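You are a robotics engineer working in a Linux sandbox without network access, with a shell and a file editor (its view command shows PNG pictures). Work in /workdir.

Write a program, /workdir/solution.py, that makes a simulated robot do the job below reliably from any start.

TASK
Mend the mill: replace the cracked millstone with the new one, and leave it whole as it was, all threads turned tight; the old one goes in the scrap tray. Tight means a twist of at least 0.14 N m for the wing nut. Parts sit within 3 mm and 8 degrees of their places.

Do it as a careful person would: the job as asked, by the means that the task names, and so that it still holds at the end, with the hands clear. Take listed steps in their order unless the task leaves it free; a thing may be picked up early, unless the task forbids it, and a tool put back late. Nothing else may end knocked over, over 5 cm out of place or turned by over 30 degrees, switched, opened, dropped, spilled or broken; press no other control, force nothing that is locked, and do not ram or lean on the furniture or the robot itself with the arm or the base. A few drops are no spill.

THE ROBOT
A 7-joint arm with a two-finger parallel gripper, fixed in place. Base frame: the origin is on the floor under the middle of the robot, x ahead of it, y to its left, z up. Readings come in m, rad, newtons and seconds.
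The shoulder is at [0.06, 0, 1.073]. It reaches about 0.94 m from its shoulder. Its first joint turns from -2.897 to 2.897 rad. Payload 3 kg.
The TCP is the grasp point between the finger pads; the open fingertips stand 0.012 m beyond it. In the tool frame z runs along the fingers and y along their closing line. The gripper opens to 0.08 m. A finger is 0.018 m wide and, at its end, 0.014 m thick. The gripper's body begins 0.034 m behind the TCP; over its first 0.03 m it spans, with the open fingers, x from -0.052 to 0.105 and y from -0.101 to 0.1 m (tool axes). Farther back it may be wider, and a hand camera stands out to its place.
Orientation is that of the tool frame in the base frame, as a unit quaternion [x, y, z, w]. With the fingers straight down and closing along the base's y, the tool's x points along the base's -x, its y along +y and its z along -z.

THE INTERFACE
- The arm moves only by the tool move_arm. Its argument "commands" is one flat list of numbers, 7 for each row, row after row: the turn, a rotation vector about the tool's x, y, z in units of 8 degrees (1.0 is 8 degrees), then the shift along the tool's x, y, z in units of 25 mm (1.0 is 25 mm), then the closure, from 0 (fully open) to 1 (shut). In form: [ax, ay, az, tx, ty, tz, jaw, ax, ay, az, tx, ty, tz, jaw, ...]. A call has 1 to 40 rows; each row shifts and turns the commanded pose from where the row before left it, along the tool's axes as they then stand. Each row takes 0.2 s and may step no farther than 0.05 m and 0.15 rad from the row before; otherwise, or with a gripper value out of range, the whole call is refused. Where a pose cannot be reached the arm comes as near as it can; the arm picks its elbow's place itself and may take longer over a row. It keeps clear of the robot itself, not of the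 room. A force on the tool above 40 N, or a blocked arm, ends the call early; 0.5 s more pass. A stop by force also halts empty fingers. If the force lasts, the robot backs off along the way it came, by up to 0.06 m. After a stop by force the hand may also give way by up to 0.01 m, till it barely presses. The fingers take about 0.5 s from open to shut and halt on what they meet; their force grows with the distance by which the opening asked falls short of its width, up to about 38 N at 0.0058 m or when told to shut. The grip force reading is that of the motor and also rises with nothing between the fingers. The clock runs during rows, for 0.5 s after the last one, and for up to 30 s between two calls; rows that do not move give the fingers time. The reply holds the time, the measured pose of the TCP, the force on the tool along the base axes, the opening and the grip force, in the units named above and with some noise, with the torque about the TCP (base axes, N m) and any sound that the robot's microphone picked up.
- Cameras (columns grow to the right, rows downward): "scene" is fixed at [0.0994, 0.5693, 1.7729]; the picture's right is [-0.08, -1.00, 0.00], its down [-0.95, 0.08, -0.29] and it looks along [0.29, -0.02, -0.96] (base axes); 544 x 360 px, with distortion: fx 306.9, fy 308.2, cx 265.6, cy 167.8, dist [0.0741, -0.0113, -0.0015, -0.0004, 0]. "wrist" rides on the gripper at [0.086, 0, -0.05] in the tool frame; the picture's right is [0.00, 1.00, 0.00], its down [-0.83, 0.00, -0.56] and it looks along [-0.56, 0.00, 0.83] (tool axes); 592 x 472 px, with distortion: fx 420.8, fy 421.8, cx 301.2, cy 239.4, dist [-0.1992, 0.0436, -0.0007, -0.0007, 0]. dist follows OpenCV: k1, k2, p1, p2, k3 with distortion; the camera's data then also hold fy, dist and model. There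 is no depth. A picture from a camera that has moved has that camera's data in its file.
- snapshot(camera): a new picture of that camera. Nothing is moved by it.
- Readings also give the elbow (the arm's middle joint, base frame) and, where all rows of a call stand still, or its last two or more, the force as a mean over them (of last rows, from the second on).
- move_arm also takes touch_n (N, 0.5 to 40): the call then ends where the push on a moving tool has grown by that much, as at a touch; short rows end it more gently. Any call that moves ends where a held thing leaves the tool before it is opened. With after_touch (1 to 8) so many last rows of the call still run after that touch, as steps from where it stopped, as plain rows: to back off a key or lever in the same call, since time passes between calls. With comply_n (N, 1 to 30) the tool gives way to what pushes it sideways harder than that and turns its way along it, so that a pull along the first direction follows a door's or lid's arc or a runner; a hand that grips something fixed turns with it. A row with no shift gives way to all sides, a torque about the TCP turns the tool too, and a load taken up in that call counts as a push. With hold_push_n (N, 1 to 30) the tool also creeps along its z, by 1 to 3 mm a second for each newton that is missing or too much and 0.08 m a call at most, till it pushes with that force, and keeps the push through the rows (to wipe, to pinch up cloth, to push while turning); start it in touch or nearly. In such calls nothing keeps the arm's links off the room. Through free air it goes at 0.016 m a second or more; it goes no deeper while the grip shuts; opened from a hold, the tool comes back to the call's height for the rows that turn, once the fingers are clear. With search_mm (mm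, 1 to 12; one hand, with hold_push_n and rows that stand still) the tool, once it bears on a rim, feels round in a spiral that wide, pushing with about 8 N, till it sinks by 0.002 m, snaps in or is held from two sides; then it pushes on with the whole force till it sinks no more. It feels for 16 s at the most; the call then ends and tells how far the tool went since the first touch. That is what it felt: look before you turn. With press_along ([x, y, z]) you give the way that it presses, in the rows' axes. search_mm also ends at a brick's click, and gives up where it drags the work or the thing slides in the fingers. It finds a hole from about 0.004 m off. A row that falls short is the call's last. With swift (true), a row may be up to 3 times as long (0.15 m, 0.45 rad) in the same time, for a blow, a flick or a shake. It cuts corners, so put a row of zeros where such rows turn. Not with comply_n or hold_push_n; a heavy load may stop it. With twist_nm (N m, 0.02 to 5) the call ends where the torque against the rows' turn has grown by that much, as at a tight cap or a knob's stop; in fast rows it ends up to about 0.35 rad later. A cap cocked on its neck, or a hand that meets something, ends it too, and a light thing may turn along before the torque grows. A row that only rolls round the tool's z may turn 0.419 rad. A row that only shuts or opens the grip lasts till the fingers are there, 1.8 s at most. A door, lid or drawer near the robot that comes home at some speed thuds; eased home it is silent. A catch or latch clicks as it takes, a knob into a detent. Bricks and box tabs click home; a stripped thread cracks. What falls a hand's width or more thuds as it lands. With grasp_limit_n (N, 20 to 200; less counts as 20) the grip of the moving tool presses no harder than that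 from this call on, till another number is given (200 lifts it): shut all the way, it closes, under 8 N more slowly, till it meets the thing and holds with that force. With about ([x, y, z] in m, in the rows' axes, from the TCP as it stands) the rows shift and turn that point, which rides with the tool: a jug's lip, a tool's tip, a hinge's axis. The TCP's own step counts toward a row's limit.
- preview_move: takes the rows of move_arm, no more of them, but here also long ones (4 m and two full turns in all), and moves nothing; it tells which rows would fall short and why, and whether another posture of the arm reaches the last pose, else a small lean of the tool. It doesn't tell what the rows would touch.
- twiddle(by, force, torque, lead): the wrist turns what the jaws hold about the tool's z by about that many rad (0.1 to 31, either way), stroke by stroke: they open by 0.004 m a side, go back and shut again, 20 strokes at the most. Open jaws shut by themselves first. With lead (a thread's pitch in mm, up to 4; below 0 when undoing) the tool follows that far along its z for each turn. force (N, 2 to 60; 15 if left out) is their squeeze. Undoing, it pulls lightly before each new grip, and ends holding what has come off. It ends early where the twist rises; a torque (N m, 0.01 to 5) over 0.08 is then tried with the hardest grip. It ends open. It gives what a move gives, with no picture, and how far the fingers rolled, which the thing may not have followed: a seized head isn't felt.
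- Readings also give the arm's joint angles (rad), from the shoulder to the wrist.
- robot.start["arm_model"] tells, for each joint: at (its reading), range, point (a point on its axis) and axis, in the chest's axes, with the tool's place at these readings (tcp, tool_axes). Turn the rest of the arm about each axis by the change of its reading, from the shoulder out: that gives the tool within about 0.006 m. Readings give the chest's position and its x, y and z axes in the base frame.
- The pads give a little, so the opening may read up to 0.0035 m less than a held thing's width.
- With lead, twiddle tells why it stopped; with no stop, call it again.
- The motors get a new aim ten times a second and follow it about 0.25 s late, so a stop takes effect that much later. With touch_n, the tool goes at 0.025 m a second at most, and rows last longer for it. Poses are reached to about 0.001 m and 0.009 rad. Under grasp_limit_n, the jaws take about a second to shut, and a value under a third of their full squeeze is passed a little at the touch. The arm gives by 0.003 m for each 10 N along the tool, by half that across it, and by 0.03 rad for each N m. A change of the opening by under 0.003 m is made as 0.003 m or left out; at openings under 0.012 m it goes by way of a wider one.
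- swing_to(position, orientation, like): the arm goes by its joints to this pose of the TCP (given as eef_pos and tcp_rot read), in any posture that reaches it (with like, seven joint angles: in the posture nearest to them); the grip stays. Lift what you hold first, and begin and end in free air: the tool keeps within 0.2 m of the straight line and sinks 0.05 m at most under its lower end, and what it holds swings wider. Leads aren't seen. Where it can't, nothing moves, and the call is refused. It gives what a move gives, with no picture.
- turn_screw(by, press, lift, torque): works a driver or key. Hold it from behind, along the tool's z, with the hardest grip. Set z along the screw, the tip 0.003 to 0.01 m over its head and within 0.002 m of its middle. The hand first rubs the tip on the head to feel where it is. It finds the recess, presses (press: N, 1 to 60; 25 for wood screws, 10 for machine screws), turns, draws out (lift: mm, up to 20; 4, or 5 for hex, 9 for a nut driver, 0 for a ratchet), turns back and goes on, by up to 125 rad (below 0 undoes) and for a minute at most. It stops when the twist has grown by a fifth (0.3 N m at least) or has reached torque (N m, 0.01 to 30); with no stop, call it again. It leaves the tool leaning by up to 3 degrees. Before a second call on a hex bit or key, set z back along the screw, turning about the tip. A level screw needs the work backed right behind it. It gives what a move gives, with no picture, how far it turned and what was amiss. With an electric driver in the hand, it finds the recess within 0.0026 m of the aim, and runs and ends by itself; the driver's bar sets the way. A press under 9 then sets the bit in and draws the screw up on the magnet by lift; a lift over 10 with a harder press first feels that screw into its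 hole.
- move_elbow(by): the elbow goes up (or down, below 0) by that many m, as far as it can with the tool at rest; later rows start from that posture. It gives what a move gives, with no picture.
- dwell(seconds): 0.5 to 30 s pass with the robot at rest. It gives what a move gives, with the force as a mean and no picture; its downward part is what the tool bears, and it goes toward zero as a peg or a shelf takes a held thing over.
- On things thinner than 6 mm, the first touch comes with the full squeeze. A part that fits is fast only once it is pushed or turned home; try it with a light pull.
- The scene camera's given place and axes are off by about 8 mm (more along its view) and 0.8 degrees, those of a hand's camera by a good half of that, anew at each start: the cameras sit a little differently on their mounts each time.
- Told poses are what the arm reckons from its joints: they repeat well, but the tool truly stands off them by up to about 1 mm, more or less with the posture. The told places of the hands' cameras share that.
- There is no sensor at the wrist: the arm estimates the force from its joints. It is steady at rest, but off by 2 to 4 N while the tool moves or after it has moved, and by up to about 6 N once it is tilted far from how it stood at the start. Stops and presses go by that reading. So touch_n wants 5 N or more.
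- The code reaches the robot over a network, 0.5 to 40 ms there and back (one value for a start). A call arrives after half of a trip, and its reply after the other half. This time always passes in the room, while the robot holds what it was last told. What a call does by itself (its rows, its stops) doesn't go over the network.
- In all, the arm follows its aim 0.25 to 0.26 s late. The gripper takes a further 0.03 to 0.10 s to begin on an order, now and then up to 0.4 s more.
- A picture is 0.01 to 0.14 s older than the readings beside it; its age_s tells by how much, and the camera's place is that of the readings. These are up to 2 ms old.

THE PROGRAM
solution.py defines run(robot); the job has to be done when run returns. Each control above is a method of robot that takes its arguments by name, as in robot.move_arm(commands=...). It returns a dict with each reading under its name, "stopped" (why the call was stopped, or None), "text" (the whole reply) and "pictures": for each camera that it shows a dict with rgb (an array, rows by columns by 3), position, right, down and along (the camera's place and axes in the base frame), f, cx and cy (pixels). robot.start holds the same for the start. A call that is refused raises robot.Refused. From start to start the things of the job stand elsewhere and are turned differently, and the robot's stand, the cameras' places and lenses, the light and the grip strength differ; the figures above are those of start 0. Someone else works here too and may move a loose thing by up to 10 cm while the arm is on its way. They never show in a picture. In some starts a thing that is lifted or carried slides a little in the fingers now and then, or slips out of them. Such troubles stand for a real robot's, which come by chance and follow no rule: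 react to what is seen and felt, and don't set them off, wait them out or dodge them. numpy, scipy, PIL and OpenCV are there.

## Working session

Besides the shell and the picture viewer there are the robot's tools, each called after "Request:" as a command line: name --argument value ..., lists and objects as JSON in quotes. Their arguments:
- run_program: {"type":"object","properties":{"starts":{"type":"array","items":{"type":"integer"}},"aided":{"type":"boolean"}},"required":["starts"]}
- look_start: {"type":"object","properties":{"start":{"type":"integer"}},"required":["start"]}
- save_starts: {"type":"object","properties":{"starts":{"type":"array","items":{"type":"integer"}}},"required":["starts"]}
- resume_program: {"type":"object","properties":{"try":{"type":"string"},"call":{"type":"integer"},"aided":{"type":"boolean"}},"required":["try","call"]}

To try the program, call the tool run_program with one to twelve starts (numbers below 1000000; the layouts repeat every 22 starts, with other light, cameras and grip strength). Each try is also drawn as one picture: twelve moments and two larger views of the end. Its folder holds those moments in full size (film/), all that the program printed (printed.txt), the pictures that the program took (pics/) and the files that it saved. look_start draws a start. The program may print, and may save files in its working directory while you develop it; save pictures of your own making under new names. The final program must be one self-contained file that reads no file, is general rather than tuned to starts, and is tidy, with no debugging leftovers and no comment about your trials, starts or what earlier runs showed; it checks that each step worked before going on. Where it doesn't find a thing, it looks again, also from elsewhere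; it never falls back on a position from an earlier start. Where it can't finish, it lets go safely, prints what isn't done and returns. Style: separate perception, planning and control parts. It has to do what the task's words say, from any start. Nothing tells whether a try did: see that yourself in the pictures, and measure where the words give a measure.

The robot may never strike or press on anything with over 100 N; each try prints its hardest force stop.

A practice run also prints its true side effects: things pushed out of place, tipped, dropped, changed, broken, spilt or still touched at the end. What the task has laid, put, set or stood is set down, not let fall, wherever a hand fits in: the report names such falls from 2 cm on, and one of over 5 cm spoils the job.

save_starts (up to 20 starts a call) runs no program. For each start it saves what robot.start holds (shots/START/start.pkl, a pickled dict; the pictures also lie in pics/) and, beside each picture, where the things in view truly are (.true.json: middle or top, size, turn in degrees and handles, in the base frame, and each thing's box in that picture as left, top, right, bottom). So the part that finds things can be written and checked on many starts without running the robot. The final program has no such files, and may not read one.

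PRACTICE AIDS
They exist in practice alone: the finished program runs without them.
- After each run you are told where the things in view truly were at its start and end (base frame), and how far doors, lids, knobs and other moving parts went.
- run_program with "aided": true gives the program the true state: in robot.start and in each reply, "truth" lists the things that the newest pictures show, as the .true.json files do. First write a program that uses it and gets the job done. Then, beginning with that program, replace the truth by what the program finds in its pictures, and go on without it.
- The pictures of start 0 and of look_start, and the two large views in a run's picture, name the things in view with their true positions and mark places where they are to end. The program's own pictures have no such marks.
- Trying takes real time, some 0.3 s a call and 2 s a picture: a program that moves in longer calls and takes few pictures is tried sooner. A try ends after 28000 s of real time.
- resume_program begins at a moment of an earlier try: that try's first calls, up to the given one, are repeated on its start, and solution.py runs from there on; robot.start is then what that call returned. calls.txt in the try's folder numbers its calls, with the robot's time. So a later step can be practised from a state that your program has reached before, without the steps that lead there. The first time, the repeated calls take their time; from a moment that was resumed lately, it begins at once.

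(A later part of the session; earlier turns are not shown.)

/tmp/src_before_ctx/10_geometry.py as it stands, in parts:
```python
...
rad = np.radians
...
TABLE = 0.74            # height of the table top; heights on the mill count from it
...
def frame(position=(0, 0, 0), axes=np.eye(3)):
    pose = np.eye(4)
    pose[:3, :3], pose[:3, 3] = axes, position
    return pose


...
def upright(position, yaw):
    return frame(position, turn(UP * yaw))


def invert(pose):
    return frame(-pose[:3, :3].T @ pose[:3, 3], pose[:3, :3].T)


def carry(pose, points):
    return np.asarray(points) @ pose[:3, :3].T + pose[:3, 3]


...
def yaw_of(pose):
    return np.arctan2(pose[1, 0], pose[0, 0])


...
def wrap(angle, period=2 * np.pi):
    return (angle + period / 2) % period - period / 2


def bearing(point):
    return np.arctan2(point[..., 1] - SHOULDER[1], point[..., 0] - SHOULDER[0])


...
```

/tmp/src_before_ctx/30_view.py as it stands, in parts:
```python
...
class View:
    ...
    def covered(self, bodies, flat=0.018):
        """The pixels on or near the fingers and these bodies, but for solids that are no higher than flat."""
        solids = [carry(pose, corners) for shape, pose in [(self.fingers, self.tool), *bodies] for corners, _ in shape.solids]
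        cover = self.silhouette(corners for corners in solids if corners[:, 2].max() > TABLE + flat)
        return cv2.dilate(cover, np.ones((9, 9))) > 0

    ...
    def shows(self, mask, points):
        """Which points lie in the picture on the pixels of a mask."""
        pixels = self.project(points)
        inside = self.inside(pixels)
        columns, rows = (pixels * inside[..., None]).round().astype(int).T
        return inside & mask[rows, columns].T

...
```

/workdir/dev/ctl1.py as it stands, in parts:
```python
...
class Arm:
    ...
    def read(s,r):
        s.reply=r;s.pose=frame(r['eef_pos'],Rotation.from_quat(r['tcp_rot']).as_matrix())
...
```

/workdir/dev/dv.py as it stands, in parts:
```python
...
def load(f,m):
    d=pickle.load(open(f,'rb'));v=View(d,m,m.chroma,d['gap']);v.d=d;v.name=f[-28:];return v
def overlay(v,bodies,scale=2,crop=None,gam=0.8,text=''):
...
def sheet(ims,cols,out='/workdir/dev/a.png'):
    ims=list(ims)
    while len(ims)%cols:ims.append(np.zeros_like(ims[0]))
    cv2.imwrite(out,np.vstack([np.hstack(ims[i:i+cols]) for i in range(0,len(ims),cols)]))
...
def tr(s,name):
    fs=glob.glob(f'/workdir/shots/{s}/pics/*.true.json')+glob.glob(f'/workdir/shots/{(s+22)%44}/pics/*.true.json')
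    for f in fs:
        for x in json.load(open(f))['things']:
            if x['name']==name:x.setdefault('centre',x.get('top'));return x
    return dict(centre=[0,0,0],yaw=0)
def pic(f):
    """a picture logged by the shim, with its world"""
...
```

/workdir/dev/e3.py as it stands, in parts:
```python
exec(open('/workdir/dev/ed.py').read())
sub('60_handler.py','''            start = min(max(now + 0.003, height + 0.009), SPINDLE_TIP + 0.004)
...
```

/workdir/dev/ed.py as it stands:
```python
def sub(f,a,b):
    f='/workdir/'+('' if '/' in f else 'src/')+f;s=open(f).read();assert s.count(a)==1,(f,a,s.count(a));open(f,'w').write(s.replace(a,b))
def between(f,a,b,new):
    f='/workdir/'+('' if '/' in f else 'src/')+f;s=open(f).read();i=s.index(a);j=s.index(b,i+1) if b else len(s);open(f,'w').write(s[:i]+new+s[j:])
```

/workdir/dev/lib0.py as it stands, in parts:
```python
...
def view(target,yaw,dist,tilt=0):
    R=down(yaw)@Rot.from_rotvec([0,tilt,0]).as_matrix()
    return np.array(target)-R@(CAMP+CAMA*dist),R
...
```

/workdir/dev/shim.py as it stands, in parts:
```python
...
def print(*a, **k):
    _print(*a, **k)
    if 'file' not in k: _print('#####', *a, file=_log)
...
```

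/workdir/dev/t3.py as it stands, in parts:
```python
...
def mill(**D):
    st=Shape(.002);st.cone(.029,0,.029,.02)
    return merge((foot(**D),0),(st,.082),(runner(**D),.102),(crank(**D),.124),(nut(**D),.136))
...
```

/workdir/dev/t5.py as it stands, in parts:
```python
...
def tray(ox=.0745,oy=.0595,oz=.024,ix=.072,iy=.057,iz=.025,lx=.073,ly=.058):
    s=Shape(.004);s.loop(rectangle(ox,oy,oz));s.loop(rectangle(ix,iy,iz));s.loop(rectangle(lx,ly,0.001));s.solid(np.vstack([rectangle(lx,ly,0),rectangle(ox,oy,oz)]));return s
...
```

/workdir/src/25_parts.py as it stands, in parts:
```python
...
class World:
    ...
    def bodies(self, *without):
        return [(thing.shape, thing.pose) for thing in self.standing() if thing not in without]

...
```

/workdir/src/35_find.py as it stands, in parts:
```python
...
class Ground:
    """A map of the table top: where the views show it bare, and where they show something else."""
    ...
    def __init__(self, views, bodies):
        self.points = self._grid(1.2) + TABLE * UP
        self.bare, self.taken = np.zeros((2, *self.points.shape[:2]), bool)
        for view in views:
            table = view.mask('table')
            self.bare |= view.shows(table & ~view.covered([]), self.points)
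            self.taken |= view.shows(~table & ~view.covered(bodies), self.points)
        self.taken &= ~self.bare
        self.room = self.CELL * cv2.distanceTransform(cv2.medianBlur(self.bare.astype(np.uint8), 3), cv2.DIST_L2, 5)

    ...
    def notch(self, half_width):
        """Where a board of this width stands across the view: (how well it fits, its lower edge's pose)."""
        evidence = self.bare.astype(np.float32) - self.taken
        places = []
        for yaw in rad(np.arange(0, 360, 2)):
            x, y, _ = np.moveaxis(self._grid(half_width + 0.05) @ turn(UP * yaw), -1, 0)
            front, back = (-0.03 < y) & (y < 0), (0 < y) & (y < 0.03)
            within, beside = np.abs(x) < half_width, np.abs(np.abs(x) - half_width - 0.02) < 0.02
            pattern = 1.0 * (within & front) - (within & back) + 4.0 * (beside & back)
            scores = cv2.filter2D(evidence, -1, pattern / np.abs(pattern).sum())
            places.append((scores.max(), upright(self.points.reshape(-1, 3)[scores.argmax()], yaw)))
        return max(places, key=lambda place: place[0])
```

```bash
cd /workdir; cut -c1-190 runs/039_start50/log.txt | grep -n -E "=====|#####|SEE|move_a1 |move_1 " | head -150; ls runs/039_start50 | grep -v pkl
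```

```text
1:===== find the mill, the new stone and the tray
9:      SEE mill q0.79 [765.0 42.7 742.5] yaw[-90.2] tilt[0.1] ERR [0.0 -7.1 2.5] yaw [-1.2] truetilt 0  
25:      SEE scrap tray q0.85 [669.5 -190.0 739.7] yaw[89.9] tilt[0.2] ERR [-0.5 0.0 -8.3] yaw [-0.1] truetilt 0  
26:      SEE new stone q0.86 [563.2 171.4 740.7] yaw[-3.0] tilt[0.5] ERR [-0.9 -0.7 0.7] yaw [2.0] truetilt 0  
27:===== take off the wing nut
33:c28 t46.7 move_1 p[765.0 50.7 930.1] g59.8 F[0, -1, 2] Mz0.03 q3 0.04 q7 -1.50  
35:      SEE wing nut q0.72 [764.6 50.3 874.8] yaw[-88.4] tilt[0.1] ERR [-0.4 0.3 -1.0] yaw [0.6] truetilt 0  
36:c30 t47.8 move_1 p[765.0 50.7 930.2] g59.8 F[0, -1, 2] Mz-0.04 q3 0.04 q7 -1.51  
39:      SEE wing nut q0.90 [764.6 50.1 876.3] yaw[-89.6] tilt[0.1] ERR [-0.4 0.1 0.5] yaw [-0.6] truetilt 0  
42:c35 t52.9 move_1 p[764.6 50.1 892.8] g59.8 F[0, 0, 3] Mz0.08 q3 0.04 q7 -1.49  
43:c36 t54.1 move_1 p[765.1 50.0 892.9] g17.1 F[3, 0, 3] Mz0.10 q3 0.04 q7 -1.49  
45:c38 t56.1 move_1 p[765.1 50.4 893.0] g16.1 F[-1, -1, 3] Mz0.01 q3 0.18 q7 -2.33  
46:c39 t57.1 move_1 p[765.1 50.4 892.9] g59.5 F[-1, -2, 3] Mz0.04 q3 0.18 q7 -2.33  
48:c41 t60.9 move_1 p[765.1 50.3 892.9] g59.5 F[-1, 0, 3] Mz0.14 q3 -0.38 q7 0.57  
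49:c42 t61.9 move_1 p[765.2 50.5 892.9] g16.1 F[0, 0, 3] Mz0.15 q3 -0.38 q7 0.57  
54:c47 t68.2 move_1 p[764.8 50.5 892.6] g59.8 F[-1, -2, 2] Mz0.04 q3 0.19 q7 -2.33  
56:c49 t72.0 move_1 p[765.2 50.1 892.5] g59.8 F[1, -2, 2] Mz0.00 q3 -0.36 q7 0.57  
57:c50 t73.0 move_1 p[765.3 50.2 892.6] g16.1 F[1, -1, 2] Mz-0.04 q3 -0.36 q7 0.57  
62:c55 t79.3 move_1 p[764.9 50.6 893.0] g59.8 F[0, -1, 2] Mz0.02 q3 0.17 q7 -2.33  
64:c57 t83.1 move_1 p[764.9 50.4 892.3] g59.8 F[1, 0, 3] Mz0.03 q3 -0.38 q7 0.56  
65:c58 t84.3 move_1 p[764.9 50.5 892.4] g16.1 F[1, 0, 3] Mz0.05 q3 -0.38 q7 0.56  
70:c63 t90.6 move_1 p[765.2 50.6 892.9] g59.8 F[0, 0, 2] Mz-0.06 q3 0.18 q7 -2.33  
72:c65 t94.4 move_1 p[765.1 49.8 892.5] g59.8 F[-2, 0, 3] Mz-0.01 q3 -0.36 q7 0.57  
73:c66 t95.6 move_1 p[765.3 50.1 892.6] g16.1 F[-1, -3, 3] Mz-0.03 q3 -0.36 q7 0.57  
78:c71 t102.0 move_1 p[764.6 50.6 892.5] g60.2 F[0, -2, 3] Mz0.06 q3 0.20 q7 -2.32  
80:c73 t105.9 move_1 p[764.8 50.5 895.3] g60.2 F[0, 0, 2] Mz0.01 q3 -0.38 q7 0.56  
81:c74 t106.9 move_1 p[764.9 50.5 895.2] g16.1 F[0, 1, 2] Mz0.01 q3 -0.38 q7 0.56  
86:c79 t113.5 move_1 p[764.9 50.5 895.6] g60.2 F[0, -1, 2] Mz-0.03 q3 0.18 q7 -2.33  
88:c81 t117.3 move_1 p[765.1 50.0 895.2] g60.2 F[-1, -2, 2] Mz0.13 q3 -0.37 q7 0.57  
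89:c82 t118.5 move_1 p[765.2 50.0 895.3] g16.1 F[0, -1, 2] Mz0.11 q3 -0.37 q7 0.57  
94:c87 t125.0 move_1 p[765.6 50.4 895.4] g60.2 F[0, -1, 2] Mz0.14 q3 0.20 q7 -2.33  
96:c89 t128.8 move_1 p[765.0 50.2 895.0] g60.2 F[-1, -1, 2] Mz0.02 q3 -0.38 q7 0.56  
97:c90 t129.8 move_1 p[765.0 50.2 895.0] g16.1 F[-1, -1, 2] Mz0.02 q3 -0.38 q7 0.56  
102:c95 t136.6 move_1 p[764.8 50.4 895.6] g59.8 F[0, 0, 3] Mz0.04 q3 0.18 q7 -2.33  
104:c97 t140.4 move_1 p[765.3 50.7 897.4] g59.8 F[-1, 0, 3] Mz0.11 q3 -0.37 q7 0.56  
105:c98 t141.6 move_1 p[765.0 50.3 897.3] g16.1 F[-1, 0, 3] Mz0.11 q3 -0.37 q7 0.56  
110:c103 t147.8 move_1 p[765.0 50.4 897.5] g59.8 F[0, 1, 2] Mz-0.04 q3 0.20 q7 -2.33  
112:c105 t151.7 move_1 p[765.0 50.7 897.5] g59.8 F[0, -1, 3] Mz0.13 q3 -0.39 q7 0.55  
113:c106 t152.9 move_1 p[764.9 50.6 897.4] g16.1 F[-1, -2, 3] Mz0.09 q3 -0.39 q7 0.55  
120:c113 t161.9 move_1 p[765.4 50.3 897.0] g59.8 F[0, -1, 3] Mz0.00 q3 0.18 q7 -2.33  
122:c115 t165.8 move_1 p[765.1 50.0 898.0] g59.8 F[1, -1, 3] Mz0.10 q3 -0.37 q7 0.56  
123:c116 t166.9 move_1 p[765.3 50.1 897.6] g16.1 F[2, -1, 4] Mz0.09 q3 -0.37 q7 0.56  
130:c123 t175.5 move_1 p[765.0 50.7 896.9] g59.8 F[-1, -2, 2] Mz-0.01 q3 0.19 q7 -2.33  
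132:c125 t179.4 move_1 p[764.4 50.1 897.0] g59.8 F[1, -1, 3] Mz0.08 q3 -0.36 q7 0.56  
133:c126 t180.5 move_1 p[764.6 50.4 897.1] g16.1 F[2, 0, 3] Mz0.04 q3 -0.36 q7 0.56  
140:c133 t189.6 move_1 p[765.2 50.3 897.5] g59.5 F[1, -2, 3] Mz0.01 q3 0.17 q7 -2.34  
142:c135 t193.4 move_1 p[765.1 50.7 899.2] g59.5 F[0, 0, 2] Mz0.04 q3 -0.38 q7 0.56  
143:c136 t194.4 move_1 p[765.2 49.6 899.1] g16.1 F[4, -1, 2] Mz0.14 q3 -0.38 q7 0.56  
150:c143 t202.8 move_1 p[764.5 50.5 900.0] g16.1 F[0, -2, 3] Mz0.08 q3 0.19 q7 -2.33  
156:      SEE wing nut q0.72 [678.0 282.5 818.8] yaw[-39.7] tilt[0.8] ERR [-1.0 0.3 -1.0] yaw [0.3] truetilt 0 slip [-0.1 0.1 1.2] [0.8 -0.6 22.9] 
157:c149 t212.3 move_1 p[678.1 282.3 836.9] g16.1 F[0, 0, 3] Mz0.18 q3 0.02 q7 -2.40  
160:c152 t219.4 move_1 p[677.9 281.9 755.5] g59.8 F[0, 0, 2] Mz0.08 q3 0.04 q7 -2.40  
163:      SEE wing nut q0.84 [679.0 281.6 739.7] yaw[-38.8] tilt[0.2] ERR [0.0 -0.4 -0.1] yaw [0.2] truetilt 0  
164:===== clear the mill
165:===== take off the crank
169:c158 t229.1 move_1 p[765.1 2.3 930.5] g47.9 F[0, 0, 3] Mz0.00 q3 0.03 q7 -1.71  
171:      SEE crank q0.90 [764.4 50.8 865.1] yaw[-87.1] tilt[9.9] ERR [-0.7 -0.1 -1.3] yaw [-0.1] truetilt 12  
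172:c160 t230.8 move_1 p[767.3 2.2 930.2] g47.9 F[1, 0, 3] Mz0.07 q3 0.02 q7 -1.72  
175:      SEE crank q0.89 [764.8 51.7 868.1] yaw[-87.1] tilt[12.9] ERR [-0.4 -0.0 -0.7] yaw [-0.1] truetilt 12  
178:c165 t238.4 move_1 p[767.1 3.1 871.4] g12.9 F[-2, 0, 4] Mz0.21 q3 0.06 q7 -1.76  
180:      SEE crank q0.83 [764.2 51.6 868.0] yaw[-87.1] tilt[12.6] ERR [0.1 -0.0 -0.6] yaw [-0.1] truetilt 12 slip [0.2 0.3 0.5] [-0.6 0.1 -0.0] 
187:      SEE crank q0.84 [592.8 9.1 823.2] yaw[-147.8] tilt[4.2] ERR [0.1 0.8 -0.7] yaw [0.2] truetilt 3 slip [2.5 0.3 -2.3] [1.8 -3.7 0.1] 
188:c173 t249.8 move_1 p[555.1 -14.9 837.4] g12.9 F[0, -1, 1] Mz0.01 q3 0.35 q7 -0.40  
190:c175 t255.5 move_1 p[555.4 -15.1 755.6] g47.9 F[-1, -1, 4] Mz0.06 q3 0.23 q7 -0.29  
193:      SEE crank q0.88 [593.8 4.1 739.6] yaw[-144.7] tilt[0.1] ERR [-0.0 0.1 -0.4] yaw [-0.7] truetilt 0  
197:c181 t263.9 move_1 p[556.3 -22.6 835.6] g47.9 F[1, 0, 1] Mz0.03 q3 -0.01 q7 -0.47  
199:      SEE crank q0.90 [593.6 4.0 739.7] yaw[-144.5] tilt[0.1] ERR [-0.2 -0.0 -0.3] yaw [-0.5] truetilt 0  
200:c183 t265.3 move_1 p[556.4 -22.6 835.6] g47.9 F[0, 0, 1] Mz0.03 q3 -0.01 q7 -0.47  
203:      SEE crank q0.97 [593.7 4.1 740.0] yaw[-144.3] tilt[0.0] ERR [0.0 -0.1 0.0] yaw [-0.3] truetilt 0  
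206:c188 t272.7 move_1 p[556.8 -23.1 755.2] g13.3 F[1, 0, 2] Mz-0.03 q3 -0.02 q7 -0.45  
208:      SEE crank q1.00 [594.0 4.6 739.9] yaw[-144.3] tilt[0.2] ERR [-0.7 0.4 -0.1] yaw [0.7] truetilt 0 slip [-0.2 0.6 0.1] [0.2 0.4 0.2] 
213:      SEE crank q0.97 [593.7 13.0 819.8] yaw[-142.4] tilt[0.5] ERR [0.0 0.8 0.1] yaw [0.6] truetilt 0 slip [-0.2 0.4 0.7] [-0.0 0.8 0.2] 
214:c194 t280.4 move_1 p[557.4 -16.0 836.2] g13.3 F[0, -1, 1] Mz0.19 q3 0.01 q7 -0.49  
216:c196 t286.5 move_1 p[557.6 -15.6 755.2] g48.3 F[0, -1, 3] Mz0.03 q3 -0.01 q7 -0.45  
219:      SEE crank q0.91 [594.1 12.2 739.6] yaw[-142.7] tilt[0.1] ERR [-0.9 0.1 -0.4] yaw [-0.7] truetilt 0  
223:c202 t294.5 move_1 p[557.7 -16.1 835.6] g48.3 F[0, -2, 2] Mz-0.04 q3 0.01 q7 -0.47  
225:      SEE crank q0.90 [594.0 12.1 740.0] yaw[-142.7] tilt[0.1] ERR [-1.0 -0.0 0.0] yaw [-0.7] truetilt 0  
226:c204 t295.6 move_1 p[557.7 -16.1 835.6] g48.3 F[0, -1, 2] Mz-0.05 q3 0.01 q7 -0.47  
229:      SEE crank q1.00 [594.3 12.4 740.1] yaw[-142.7] tilt[0.1] ERR [-0.7 0.3 0.2] yaw [-0.7] truetilt 0  
232:c209 t303.0 move_1 p[557.9 -15.1 755.6] g13.3 F[-1, 0, 1] Mz0.09 q3 -0.01 q7 -0.43  
234:      SEE crank q1.00 [594.3 12.5 740.2] yaw[-142.7] tilt[0.1] ERR [0.3 0.3 0.3] yaw [-0.7] truetilt 0 slip [0.4 -0.1 -0.0] [-0.0 -0.1 -0.1] 
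239:      SEE crank q0.86 [594.0 12.4 809.4] yaw[-141.8] tilt[1.9] ERR [-0.2 0.3 13.0] yaw [0.2] truetilt 2 slip [-2.5 -0.3 9.7] [0.1 -2.1 0.1] 
240:c215 t310.4 move_1 p[557.7 -16.1 839.3] g0.0 F[0, -1, 1] Mz0.09 q3 0.01 q7 -0.49 stopped in row 1: the held thing left the tool; the commanded pose is now the measured one 
241:c216 t311.3 move_1 p[557.6 -16.2 839.4] g47.6 F[0, 0, 1] Mz0.02 q3 0.01 q7 -0.49  
242:##### take off the crank: the crank slipped out of the fingers
246:      SEE crank q0.90 [650.8 59.2 739.6] yaw[-142.1] tilt[0.6] ERR [0.3 0.7 -0.1] yaw [-0.1] truetilt 0  
247:c220 t317.8 move_1 p[594.2 12.2 1040.6] g79.4 F[-1, -2, 1] Mz-0.13 q3 0.08 q7 -1.45  
252:c225 t326.3 move_1 p[627.3 41.1 910.4] g79.4 F[-1, -2, 4] Mz0.28 q3 -0.01 q7 0.87  
254:      SEE crank q0.90 [650.3 58.3 741.3] yaw[-142.5] tilt[0.5] ERR [-0.4 0.1 1.7] yaw [-0.5] truetilt 0  
255:===== clear the mill
256:===== take off the runner
257:##### take off the runner: the hand cannot get at the runner
265:      SEE mill q0.98 [765.0 50.2 739.9] yaw[-89.6] tilt[0.0] ERR [-0.0 0.2 -0.1] yaw [-0.6] truetilt 0  
266:      SEE runner q0.80 [765.3 49.2 852.0] yaw[24.0] tilt[0.0] ERR [0.3 -0.9 10.0] yaw [-8.0] truetilt 0  
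267:##### take off the runner: the hand cannot get at the runner
272:      SEE mill q0.96 [765.0 50.4 739.9] yaw[-89.6] tilt[0.0] ERR [-0.0 0.4 -0.1] yaw [-0.6] truetilt 0  
273:      SEE runner q1.00 [766.0 49.9 851.2] yaw[56.0] tilt[0.0] ERR [1.0 -0.1 9.2] yaw [24.0] truetilt 0  
274:##### take off the runner: the hand cannot get at the runner
279:      SEE mill q0.93 [765.0 50.2 739.9] yaw[-89.5] tilt[0.0] ERR [-0.0 0.2 -0.1] yaw [-0.5] truetilt 0  
280:      SEE runner q0.78 [765.8 49.6 851.8] yaw[16.0] tilt[0.0] ERR [0.8 -0.4 9.8] yaw [-16.0] truetilt 0  
281:##### take off the runner: the hand cannot get at the runner
286:      SEE mill q0.93 [765.1 50.3 739.9] yaw[-89.6] tilt[0.0] ERR [0.1 0.3 -0.1] yaw [-0.6] truetilt 0  
287:      SEE runner q0.90 [766.1 49.8 851.5] yaw[56.0] tilt[0.0] ERR [1.1 -0.2 9.5] yaw [24.0] truetilt 0  
288:##### take off the runner: the hand cannot get at the runner
293:      SEE mill q0.95 [765.3 50.3 739.9] yaw[-89.6] tilt[0.0] ERR [0.3 0.3 -0.1] yaw [-0.6] truetilt 0  
294:      SEE runner q0.92 [766.2 49.9 851.6] yaw[24.0] tilt[0.0] ERR [1.2 -0.1 9.6] yaw [-8.0] truetilt 0  
295:##### take off the runner: the hand cannot get at the runner
300:      SEE mill q0.98 [764.8 50.3 739.9] yaw[-89.5] tilt[0.0] ERR [-0.2 0.3 -0.1] yaw [-0.5] truetilt 0  
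301:      SEE runner q0.69 [764.9 49.2 851.9] yaw[56.0] tilt[0.0] ERR [-0.1 -0.8 9.9] yaw [24.0] truetilt 0  
302:##### take off the runner: the hand cannot get at the runner
305:      SEE mill q0.98 [765.0 50.4 739.9] yaw[-89.6] tilt[0.0] ERR [-0.0 0.4 -0.1] yaw [-0.6] truetilt 0  
306:      SEE runner q0.79 [765.4 49.5 852.1] yaw[32.0] tilt[0.0] ERR [0.4 -0.5 10.1] yaw [0.0] truetilt 0  
307:##### take off the runner: the hand cannot get at the runner
310:      SEE mill q1.00 [764.9 50.4 739.9] yaw[-89.5] tilt[0.0] ERR [-0.1 0.4 -0.1] yaw [-0.5] truetilt 0  
311:      SEE runner q0.72 [765.1 49.3 852.0] yaw[56.0] tilt[0.0] ERR [0.1 -0.7 10.0] yaw [24.0] truetilt 0  
312:##### take off the runner: the hand cannot get at the runner
317:      SEE mill q0.98 [764.7 50.2 739.9] yaw[-89.5] tilt[0.0] ERR [-0.3 0.2 -0.1] yaw [-0.5] truetilt 0  
318:      SEE runner q0.87 [765.8 49.6 851.4] yaw[16.0] tilt[0.1] ERR [0.8 -0.4 9.4] yaw [-16.0] truetilt 0  
319:##### take off the runner: the hand cannot get at the runner
324:      SEE mill q0.90 [764.6 50.3 739.9] yaw[-89.6] tilt[0.0] ERR [-0.4 0.3 -0.1] yaw [-0.6] truetilt 0  
325:      SEE runner q0.89 [764.2 49.3 851.7] yaw[32.0] tilt[0.1] ERR [-0.8 -0.8 9.7] yaw [0.0] truetilt 0  
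326:##### take off the runner: the hand cannot get at the runner
331:      SEE mill q0.98 [764.8 50.3 739.9] yaw[-89.5] tilt[0.0] ERR [-0.2 0.3 -0.1] yaw [-0.5] truetilt 0  
332:      SEE runner q0.97 [765.8 49.8 851.3] yaw[8.0] tilt[0.0] ERR [0.8 -0.2 9.3] yaw [-24.0] truetilt 0  
333:##### take off the runner: the hand cannot get at the runner
338:      SEE mill q0.98 [765.1 50.4 739.9] yaw[-89.5] tilt[0.0] ERR [0.1 0.4 -0.1] yaw [-0.5] truetilt 0  
339:      SEE runner q0.90 [766.1 50.0 851.5] yaw[56.0] tilt[0.0] ERR [1.1 0.0 9.5] yaw [24.0] truetilt 0  
340:##### take off the runner: the hand cannot get at the runner
345:      SEE mill q0.98 [764.6 50.4 739.9] yaw[-89.6] tilt[0.0] ERR [-0.4 0.4 -0.1] yaw [-0.6] truetilt 0  
346:      SEE runner q0.86 [765.9 50.1 850.7] yaw[8.0] tilt[0.1] ERR [0.9 0.1 8.7] yaw [-24.0] truetilt 0  
347:##### take off the runner: the hand cannot get at the runner
352:      SEE mill q0.98 [764.3 50.5 739.9] yaw[-89.5] tilt[0.0] ERR [-0.7 0.5 -0.1] yaw [-0.5] truetilt 0  
353:      SEE runner q0.71 [765.2 49.5 851.5] yaw[0.0] tilt[0.1] ERR [0.2 -0.6 9.5] yaw [28.0] truetilt 0  
354:##### take off the runner: the hand cannot get at the runner
359:      SEE mill q0.98 [764.7 50.5 739.9] yaw[-89.5] tilt[0.0] ERR [-0.3 0.5 -0.1] yaw [-0.5] truetilt 0  
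360:      SEE runner q0.85 [765.9 50.1 851.1] yaw[16.0] tilt[0.0] ERR [0.9 0.1 9.1] yaw [-16.0] truetilt 0  
361:##### take off the runner: the hand cannot get at the runner
362:===== draw the hand back
367:##### Not done: take off the runner; put the cracked stone in the scrap tray; fit the new stone; fit the runner; fit the crank; screw on the wing nut; turn the crank to where it stood; turn 
calls.txt
film
film.png
log.txt
pics
printed.txt
solution.py
```

```bash
cd /workdir; cat > dev/s50.py <<'E'
exec(open('/workdir/dev/dv.py').read())
r='runs/039_start50/'
v=pic(r+'030.pkl');w=v.world
for t in (w.mill,w.tray,w.leaflet,*w.parts):print(t.name,t.seen,t.position,np.degrees(yaw_of(t.pose)))
for x in v.d['truth']:print(x['name'],x.get('centre',x.get('top')),x.get('yaw'),x.get('size'))
ims=[]
for i in (0,1,2,26):
    u=pic(r+'%03d.pkl'%i);u.mount=v.mount
    ims.append(overlay(u,[(w.leaflet.shape,w.leaflet.pose),(w.mill.shape,w.mill.pose)],1))
sheet(ims,2)
E
python dev/s50.py
```

```text
mill True [0.765  0.0504 0.7399] -89.55938664275119
scrap tray True [ 0.6695 -0.19    0.7397] 89.89344620345199
leaflet True [ 0.87  -0.048  0.74 ] 0.0
new stone True [0.5632 0.1714 0.7407] -2.9652964729874256
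cracked stone True [0.765  0.0504 0.8219] -89.55938664275119
runner False [0.766  0.0499 0.8512] 56.000291356576945
crank True [0.6503 0.0583 0.7413] -142.54836881187674
wing nut True [0.679  0.2816 0.7397] -38.848934369323636
seed mill foot [0.765, 0.05, 0.815] -89.0 [0.2, 0.15, 0.15]
new millstone [0.564, 0.172, 0.75] -165.0 [0.058, 0.06, 0.02]
runner stone [0.765, 0.05, 0.856] -88.0 [0.058, 0.057, 0.028]
mill crank [0.618, 0.033, 0.764] -142.0 [0.111, 0.029, 0.048]
wing nut [0.679, 0.282, 0.752] -39.0 [0.041, 0.018, 0.024]
cracked millstone [0.765, 0.05, 0.832] -89.0 [0.058, 0.06, 0.02]
scrap tray [0.67, -0.19, 0.744] -90.0 [0.144, 0.114]
seed mill leaflet [0.982, 0.167, 0.873] -90.0 [0.42, 0.193, 0.265]
scrap tray [0.67, -0.19, 0.752] -90.0 [0.15, 0.12, 0.025]
```

View /workdir/dev/a.png

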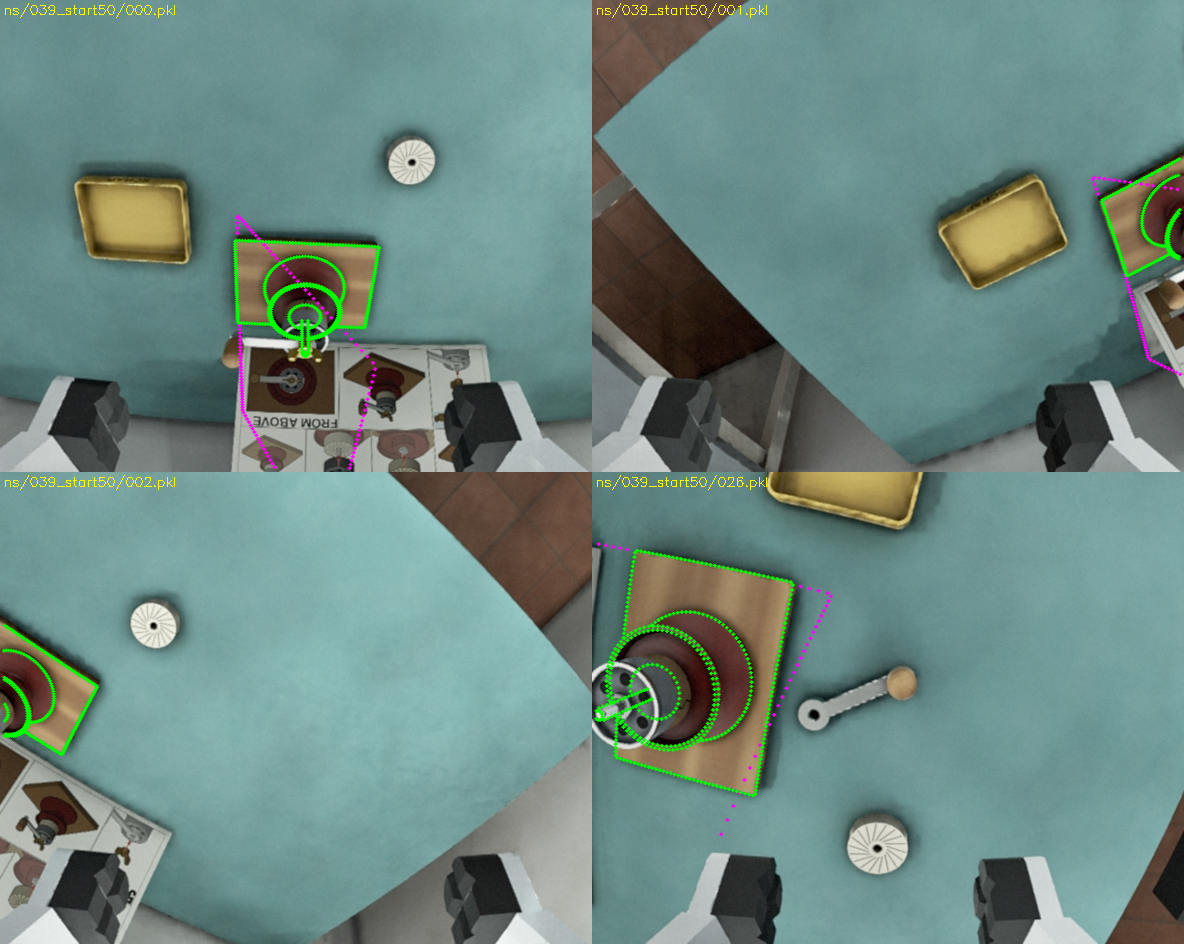

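```bash
cd /workdir; cat dev/reg.py | head -40; ls -d runs/*/ | wc -l; for d in runs/*/; do [ -f $d/008.pkl ] && echo -n "$(basename $d) "; done; echo; python - <<'E'
exec(open('/workdir/dev/dv.py').read())
for s in range(20):
    l=tr(s,'seed mill leaflet');m=tr(s,'seed mill foot')
    c=np.array(l['centre']);mc=np.array(m['centre'])
    print(s,c,l['yaw'],'face-bearing %.0f'%np.degrees(wrap(rad(l['yaw']+90)-bearing(c))),'mill',mc[:2],m['yaw'],'in leaflet',carry(invert(upright(c,rad(l['yaw']))),mc)[:2])
E
```

```text
# replay all logged looks with the current perception; usage: reg.py [filter] [runs...]
exec(open('/workdir/dev/dv.py').read())
import re,multiprocessing as mp,inspect
N={'mill':'seed mill foot','new stone':'new millstone','cracked stone':'cracked millstone','runner':'runner stone','crank':'mill crank','wing nut':'wing nut','scrap tray':'scrap tray'}
M={'mill':[0,0,.075],'new stone':[0,0,.01],'cracked stone':[0,0,.01],'runner':[0,0,.014],'crank':[.0415,0,.024],'wing nut':[0,0,.0122],'scrap tray':[0,0,.004]}
def cases(runs):
    out=[]
    for r in runs:
        n=None;seen=[];going=False
        for l in open(r+'/log.txt'):
            if l.startswith('=====') and 'find the mill' not in l:going=True
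            m=re.match(r'c\d+ pic (\d+)',l)
            if m:n=m.group(1);seen=[]
            m=re.match(r'\s+SEE (.*?) q([\d.]+)',l)
            if m and going and m.group(1) not in seen:seen.append(m.group(1));out.append((r,n,m.group(1),float(m.group(2))))
    return out
def nominal(th,grip):
    g=min(th.grasps,key=lambda g:length(turn_vector((g.tool@grip)[:3,:3])))
    return g if length(turn_vector((g.tool@grip)[:3,:3]))<0.6 else g._replace(tool=invert(grip))
def one(c):
    r,n,name,q0=c
    v=pic(f'{r}/{n}.pkl');w=v.world;e=eyes_of(v);th=[t for t in (w.mill,w.tray,*w.parts) if t.name==name][0]
    if not v.d['truth']:return None
    res=[];acc=e.accept
    def accept(t,s):
        if t is th:res.append(s)
        return acc(t,s)
    e.accept=accept
    if w.held:w.held.pose=v.tool@w.grip
    t0=time.process_time()
    if th is w.held:
        kind='grip';e.measure_grip(v,*([nominal(th,w.grip)] if 'grasp' in inspect.signature(e.measure_grip).parameters else []))
    elif th.seen and not getattr(th,'fallen',False):kind='on' if th in w.mounted() else 'follow';e.follow(v,th)
    else:kind='search';e.search(v,th)
    dt=time.process_time()-t0;s=res[-1];x=[x for x in v.d['truth'] if x['name']==N[name]]
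    if not x:return (c,kind,s.quality,np.full(3,9.),0,0,dt)
    x=x[0];return (c,kind,s.quality,carry(s.pose,M[name])-x.get('centre',x.get('top')),np.degrees(wrap(yaw_of(s.pose)-rad(x['yaw']),th.symmetry)),np.degrees(tilt_of(s.pose))-(x.get('tilt') or 0),dt)
if __name__=='__main__':
    flt=sys.argv[1] if len(sys.argv)>1 else ''
    runs=sys.argv[2:] or sorted(os.path.dirname(f) for f in glob.glob('/workdir/runs/*/000.pkl'))
86
020_start0 020_start9 022_start0 022_start1 022_start2 022_start3 026_start0 027_start1 027_start2 027_start3 027_start4 027_start5 027_start6 029_start2 029_start4 029_start5 029_start6 030_start10 030_start14 030_start15 030_start4 030_start7 030_start8 032_start0 032_start1 032_start11 032_start12 032_start13 032_start16 032_start17 032_start18 032_start3 032_start9 033_start23 033_start25 033_start26 033_start31 033_start33 033_start34 035_start25 036_start0 036_start1 036_start3 036_start9 037_start8 038_start1 039_start46 039_start48 039_start49 039_start50 039_start51 039_start59 
0 [0 0 0] 0 face-bearing -90 mill [0.405 0.573] -33.0 in leaflet [0.405 0.573]
1 [0 0 0] 0 face-bearing -90 mill [0.588 0.545] -70.0 in leaflet [0.588 0.545]
2 [0 0 0] 0 face-bearing -90 mill [ 0.691 -0.045] -23.0 in leaflet [ 0.691 -0.045]
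3 [0 0 0] 0 face-bearing -90 mill [0.5   0.505] 19.0 in leaflet [0.5   0.505]
4 [0 0 0] 0 face-bearing -90 mill [0.454 0.696] -26.0 in leaflet [0.454 0.696]
5 [0 0 0] 0 face-bearing -90 mill [0.741 0.37 ] -78.0 in leaflet [0.741 0.37 ]
6 [0 0 0] 0 face-bearing -90 mill [0.765 0.05 ] -89.0 in leaflet [0.765 0.05 ]
7 [0 0 0] 0 face-bearing -90 mill [ 0.659 -0.001] -128.0 in leaflet [ 0.659 -0.001]
8 [0 0 0] 0 face-bearing -90 mill [ 0.765 -0.109] -87.0 in leaflet [ 0.765 -0.109]
9 [0 0 0] 0 face-bearing -90 mill [ 0.577 -0.018] -51.0 in leaflet [ 0.577 -0.018]
10 [0 0 0] 0 face-bearing -90 mill [0.497 0.44 ] -54.0 in leaflet [0.497 0.44 ]
11 [0 0 0] 0 face-bearing -90 mill [ 0.549 -0.055] -85.0 in leaflet [ 0.549 -0.055]
12 [0 0 0] 0 face-bearing -90 mill [ 0.624 -0.007] -73.0 in leaflet [ 0.624 -0.007]
13 [0 0 0] 0 face-bearing -90 mill [0.519 0.456] -66.0 in leaflet [0.519 0.456]
14 [0 0 0] 0 face-bearing -90 mill [0.527 0.572] -76.0 in leaflet [0.527 0.572]
15 [0 0 0] 0 face-bearing -90 mill [0.614 0.548] -31.0 in leaflet [0.614 0.548]
16 [0 0 0] 0 face-bearing -90 mill [0.551 0.527] -69.0 in leaflet [0.551 0.527]
17 [0 0 0] 0 face-bearing -90 mill [0.626 0.089] -106.0 in leaflet [0.626 0.089]
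18 [0 0 0] 0 face-bearing -90 mill [0.758 0.057] -93.0 in leaflet [0.758 0.057]
19 [0 0 0] 0 face-bearing -90 mill [0.589 0.002] -21.0 in leaflet [0.589 0.002]
```

```bash
cd /workdir; cat > dev/leaf.py <<'E'
exec(open('/workdir/dev/dv.py').read())
import multiprocessing as mp
def one(r):
    try:
        v=pic(r+'/008.pkl')
    except Exception as e: return r,None
    vs=[pic(r+'/%03d.pkl'%i) for i in range(3)]
    for x in vs:x.mount=v.mount
    w=v.world;w.tray.seen=w.new.seen=w.leaflet.seen=False
    if not w.mill.seen: return r,None
    T=None
    for i in range(12):
        if not os.path.exists(r+'/%03d.pkl'%i):break
        for x in pickle.load(open(r+'/%03d.pkl'%i,'rb'))['truth'] or []:
            if x['name']=='seed mill leaflet':T=x
    g=Ground(vs,w.bodies())
    t0=time.process_time();f,p=g.notch(0.211);dt=time.process_time()-t0
    if T is None:return r,'no truth %.2f'%f
    tp=upright([*T['centre'][:2],TABLE],rad(T['yaw']))@frame([0,-0.0965,0])
    e=invert(tp)@p
    return r,'fit %.2f err %s yaw %.0f | true %s yaw %d face %.0f mill in leaflet %s  t%.1f'%(f,np.round(e[:2,3]*1e3),np.degrees(yaw_of(e)),np.round(tp[:2,3],2),T['yaw'],np.degrees(wrap(yaw_of(tp)+np.pi/2-bearing(tp[:3,3]))),np.round(carry(invert(tp),w.mill.position)[:2],2),dt)
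if __name__=='__main__':
    rs=[os.path.dirname(f) for f in sorted(glob.glob('/workdir/runs/*/008.pkl'))]
    rs=[r for r in rs if r[-30:].split('/')[-1][:3] not in ('034','035','037','038','020','022')]
    with mp.Pool(2) as p:
        for r,o in p.imap(one,rs):print(r[14:],o)
E
OMP_NUM_THREADS=1 python dev/leaf.py
```

```text
026_start0 fit 0.54 err [-146. -303.] yaw 9 | true [0.62 0.65] yaw -51 face -11 mill in leaflet [-0.07 -0.21]  t1.9
027_start1 fit 0.90 err [-4.  6.] yaw 1 | true [0.78 0.69] yaw -49 face -3 mill in leaflet [-0.02 -0.25]  t1.9
027_start2 fit 0.91 err [6. 4.] yaw 1 | true [ 0.85 -0.07] yaw -85 face 10 mill in leaflet [-0.04 -0.16]  t2.3
027_start3 fit 0.91 err [-3.  2.] yaw -1 | true [0.66 0.64] yaw -43 face -0 mill in leaflet [-0.02 -0.21]  t2.3
027_start4 fit 0.81 err [6. 4.] yaw -0 | true [0.74 0.63] yaw -40 face 7 mill in leaflet [-0.26 -0.14]  t2.5
027_start5 fit 0.83 err [-4.  5.] yaw 1 | true [0.91 0.38] yaw -91 face -25 mill in leaflet [ 0.01 -0.16]  t2.5
027_start6 None
029_start2 fit 0.92 err [-0.  4.] yaw -1 | true [ 0.85 -0.07] yaw -85 face 10 mill in leaflet [-0.04 -0.16]  t2.6
029_start4 fit 0.83 err [6. 4.] yaw -0 | true [0.74 0.63] yaw -40 face 7 mill in leaflet [-0.26 -0.14]  t2.6
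029_start5 fit 0.82 err [-4.  5.] yaw 1 | true [0.91 0.38] yaw -91 face -25 mill in leaflet [ 0.01 -0.16]  t2.1
029_start6 fit 0.85 err [-2.  3.] yaw -0 | true [0.89 0.17] yaw -90 face -11 mill in leaflet [ 0.12 -0.12]  t2.0
030_start10 fit 0.88 err [5. 1.] yaw 1 | true [0.74 0.51] yaw -51 face 2 mill in leaflet [-0.1  -0.24]  t2.1
030_start14 fit 0.92 err [-5.  1.] yaw -0 | true [0.66 0.67] yaw -48 face -6 mill in leaflet [-0.02 -0.16]  t2.1
030_start15 fit 0.81 err [-5.  1.] yaw -1 | true [0.66 0.72] yaw -49 face -9 mill in leaflet [ 0.1  -0.14]  t2.5
030_start4 fit 0.82 err [6. 4.] yaw -0 | true [0.74 0.63] yaw -40 face 7 mill in leaflet [-0.26 -0.14]  t2.5
030_start7 fit 0.98 err [-1.  3.] yaw -1 | true [0.95 0.12] yaw -83 face -1 mill in leaflet [ 0.08 -0.3 ]  t2.6
030_start8 fit 0.84 err [1. 2.] yaw 1 | true [0.89 0.07] yaw -97 face -12 mill in leaflet [ 0.19 -0.1 ]  t2.6
032_start0 fit 0.92 err [1. 3.] yaw 1 | true [0.62 0.65] yaw -51 face -11 mill in leaflet [-0.07 -0.21]  t2.6
032_start1 fit 0.91 err [-4.  6.] yaw 1 | true [0.78 0.69] yaw -49 face -3 mill in leaflet [-0.02 -0.25]  t2.6
032_start11 fit 0.95 err [5. 0.] yaw 0 | true [ 0.83 -0.09] yaw -74 face 23 mill in leaflet [-0.11 -0.26]  t1.9
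032_start12 fit 0.93 err [2. 0.] yaw -0 | true [0.79 0.04] yaw -94 face -7 mill in leaflet [ 0.06 -0.16]  t2.0
032_start13 fit 0.89 err [1. 3.] yaw 2 | true [0.65 0.62] yaw -58 face -15 mill in leaflet [ 0.08 -0.2 ]  t2.4
032_start16 fit 0.87 err [2. 0.] yaw 0 | true [0.67 0.7 ] yaw -42 face -1 mill in leaflet [ 0.03 -0.21]  t2.5
032_start17 fit 0.96 err [-1. -1.] yaw -0 | true [0.85 0.07] yaw -82 face 3 mill in leaflet [-0.05 -0.22]  t2.6
032_start18 fit 0.88 err [0. 1.] yaw 1 | true [0.89 0.11] yaw -83 face -1 mill in leaflet [ 0.04 -0.14]  t2.6
032_start3 fit 0.90 err [-3.  2.] yaw -1 | true [0.66 0.64] yaw -43 face -0 mill in leaflet [-0.02 -0.21]  t2.6
032_start9 fit 0.94 err [-1. -2.] yaw -1 | true [0.87 0.14] yaw -79 face 1 mill in leaflet [ 0.1  -0.32]  t2.6
033_start23 fit 0.89 err [0. 2.] yaw 1 | true [0.78 0.69] yaw -49 face -3 mill in leaflet [-0.02 -0.25]  t2.1
033_start25 fit 0.91 err [2. 7.] yaw 1 | true [0.65 0.64] yaw -43 face -0 mill in leaflet [-0.02 -0.21]  t1.8
033_start26 fit 0.92 err [2. 8.] yaw -0 | true [0.74 0.63] yaw -40 face 7 mill in leaflet [-0.26 -0.13]  t2.1
033_start31 fit 0.93 err [0. 4.] yaw 1 | true [0.87 0.14] yaw -79 face 1 mill in leaflet [ 0.1  -0.32]  t2.2
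033_start33 fit 0.91 err [7. 7.] yaw 0 | true [ 0.83 -0.09] yaw -74 face 23 mill in leaflet [-0.11 -0.26]  t2.4
033_start34 fit 0.94 err [-4. -0.] yaw -0 | true [0.79 0.04] yaw -94 face -7 mill in leaflet [ 0.06 -0.16]  t2.5
036_start0 fit 0.92 err [1. 3.] yaw 1 | true [0.62 0.65] yaw -51 face -11 mill in leaflet [-0.07 -0.21]  t2.5
036_start1 fit 0.91 err [4. 7.] yaw 1 | true [0.78 0.69] yaw -49 face -3 mill in leaflet [-0.02 -0.25]  t2.5
036_start3 fit 0.90 err [-3.  2.] yaw -1 | true [0.66 0.64] yaw -43 face -0 mill in leaflet [-0.02 -0.21]  t2.6
036_start9 fit 0.92 err [-235.  208.] yaw -85 | true [0.87 0.14] yaw -79 face 1 mill in leaflet [ 0.1  -0.32]  t2.4
039_start46 fit 0.93 err [5. 4.] yaw 1 | true [ 0.85 -0.07] yaw -85 face 10 mill in leaflet [-0.03 -0.15]  t1.9
039_start48 fit 0.79 err [6. 4.] yaw -0 | true [0.74 0.63] yaw -40 face 7 mill in leaflet [-0.26 -0.14]  t2.1
039_start49 fit 0.81 err [-5.  6.] yaw -0 | true [0.91 0.38] yaw -90 face -24 mill in leaflet [ 0.01 -0.16]  t2.5
039_start50 fit 0.88 err [215. -15.] yaw 90 | true [0.89 0.17] yaw -90 face -11 mill in leaflet [ 0.12 -0.12]  t2.5
039_start51 fit 0.95 err [-1.  3.] yaw -1 | true [0.95 0.12] yaw -83 face -1 mill in leaflet [ 0.08 -0.3 ]  t2.5
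039_start59 fit 0.88 err [-2.  6.] yaw 1 | true [0.66 0.71] yaw -49 face -9 mill in leaflet [ 0.1  -0.14]  t2.5
```

```bash
cd /workdir; python - <<'E'
exec(open('dev/ed.py').read())
sub('35_find.py',"view.shows(~table & ~view.covered(bodies), self.points)","view.shows(~table & ~view.covered(bodies, 0), self.points)")
sub('35_find.py','''"""Where a board of this width stands across the view: (how well it fits, its lower edge's pose)."""''','''"""Where a board of this width stands and faces the robot: (how well it fits, its lower edge's pose)."""''')
sub('35_find.py',"""            scores = cv2.filter2D(evidence, -1, pattern / np.abs(pattern).sum())
""","""            scores = cv2.filter2D(evidence, -1, pattern / np.abs(pattern).sum())
            scores *= np.sin(bearing(self.points) - yaw) > 0.6
""")
E
OMP_NUM_THREADS=1 python dev/leaf.py | cut -c1-70
```

```text
026_start0 fit 0.43 err [-254. -169.] yaw 31 | true [0.62 0.65] yaw -5
027_start1 fit 0.90 err [-4.  6.] yaw 1 | true [0.78 0.69] yaw -49 fac
027_start2 fit 0.91 err [6. 4.] yaw 1 | true [ 0.85 -0.07] yaw -85 fac
027_start3 fit 0.91 err [-3.  2.] yaw -1 | true [0.66 0.64] yaw -43 fa
027_start4 fit 0.82 err [6. 4.] yaw -0 | true [0.74 0.63] yaw -40 face
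027_start5 fit 0.83 err [-4.  5.] yaw 1 | true [0.91 0.38] yaw -91 fac
027_start6 None
029_start2 fit 0.92 err [-0.  4.] yaw -1 | true [ 0.85 -0.07] yaw -85 
029_start4 fit 0.84 err [6. 4.] yaw -0 | true [0.74 0.63] yaw -40 face
029_start5 fit 0.82 err [-4.  5.] yaw 1 | true [0.91 0.38] yaw -91 fac
029_start6 fit 0.85 err [-2.  3.] yaw -0 | true [0.89 0.17] yaw -90 fa
030_start10 fit 0.88 err [5. 1.] yaw 1 | true [0.74 0.51] yaw -51 face
030_start14 fit 0.92 err [-5.  1.] yaw -0 | true [0.66 0.67] yaw -48 f
030_start15 fit 0.81 err [-5.  1.] yaw -1 | true [0.66 0.72] yaw -49 f
030_start4 fit 0.82 err [6. 4.] yaw -0 | true [0.74 0.63] yaw -40 face
030_start7 fit 0.98 err [-1.  3.] yaw -1 | true [0.95 0.12] yaw -83 fa
030_start8 fit 0.86 err [1. 2.] yaw 1 | true [0.89 0.07] yaw -97 face 
032_start0 fit 0.92 err [1. 3.] yaw 1 | true [0.62 0.65] yaw -51 face 
032_start1 fit 0.91 err [-4.  6.] yaw 1 | true [0.78 0.69] yaw -49 fac
032_start11 fit 0.95 err [5. 0.] yaw 0 | true [ 0.83 -0.09] yaw -74 fa
032_start12 fit 0.93 err [2. 0.] yaw -0 | true [0.79 0.04] yaw -94 fac
032_start13 fit 0.89 err [1. 3.] yaw 2 | true [0.65 0.62] yaw -58 face
032_start16 fit 0.87 err [2. 0.] yaw 0 | true [0.67 0.7 ] yaw -42 face
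032_start17 fit 0.96 err [-1. -1.] yaw -0 | true [0.85 0.07] yaw -82 f
032_start18 fit 0.88 err [0. 1.] yaw 1 | true [0.89 0.11] yaw -83 face
032_start3 fit 0.90 err [-3.  2.] yaw -1 | true [0.66 0.64] yaw -43 fa
032_start9 fit 0.94 err [-1. -2.] yaw -1 | true [0.87 0.14] yaw -79 fa
033_start23 fit 0.89 err [0. 2.] yaw 1 | true [0.78 0.69] yaw -49 face
033_start25 fit 0.91 err [2. 7.] yaw 1 | true [0.65 0.64] yaw -43 face
033_start26 fit 0.92 err [2. 8.] yaw -0 | true [0.74 0.63] yaw -40 fac
033_start31 fit 0.93 err [0. 4.] yaw 1 | true [0.87 0.14] yaw -79 face
033_start33 fit 0.91 err [7. 7.] yaw 0 | true [ 0.83 -0.09] yaw -74 fa
033_start34 fit 0.94 err [-4. -0.] yaw -0 | true [0.79 0.04] yaw -94 f
036_start0 fit 0.92 err [1. 3.] yaw 1 | true [0.62 0.65] yaw -51 face 
036_start1 fit 0.91 err [4. 7.] yaw 1 | true [0.78 0.69] yaw -49 face 
036_start3 fit 0.90 err [-3.  2.] yaw -1 | true [0.66 0.64] yaw -43 fa
036_start9 fit 0.92 err [-1. -2.] yaw -1 | true [0.87 0.14] yaw -79 fa
039_start46 fit 0.93 err [5. 4.] yaw 1 | true [ 0.85 -0.07] yaw -85 fa
039_start48 fit 0.79 err [6. 4.] yaw -0 | true [0.74 0.63] yaw -40 fac
039_start49 fit 0.81 err [-5.  6.] yaw -0 | true [0.91 0.38] yaw -90 f
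039_start50 fit 0.84 err [-1.  3.] yaw -0 | true [0.89 0.17] yaw -90 f
039_start51 fit 0.95 err [-1.  3.] yaw -1 | true [0.95 0.12] yaw -83 f
039_start59 fit 0.88 err [-2.  6.] yaw 1 | true [0.66 0.71] yaw -49 fa
```

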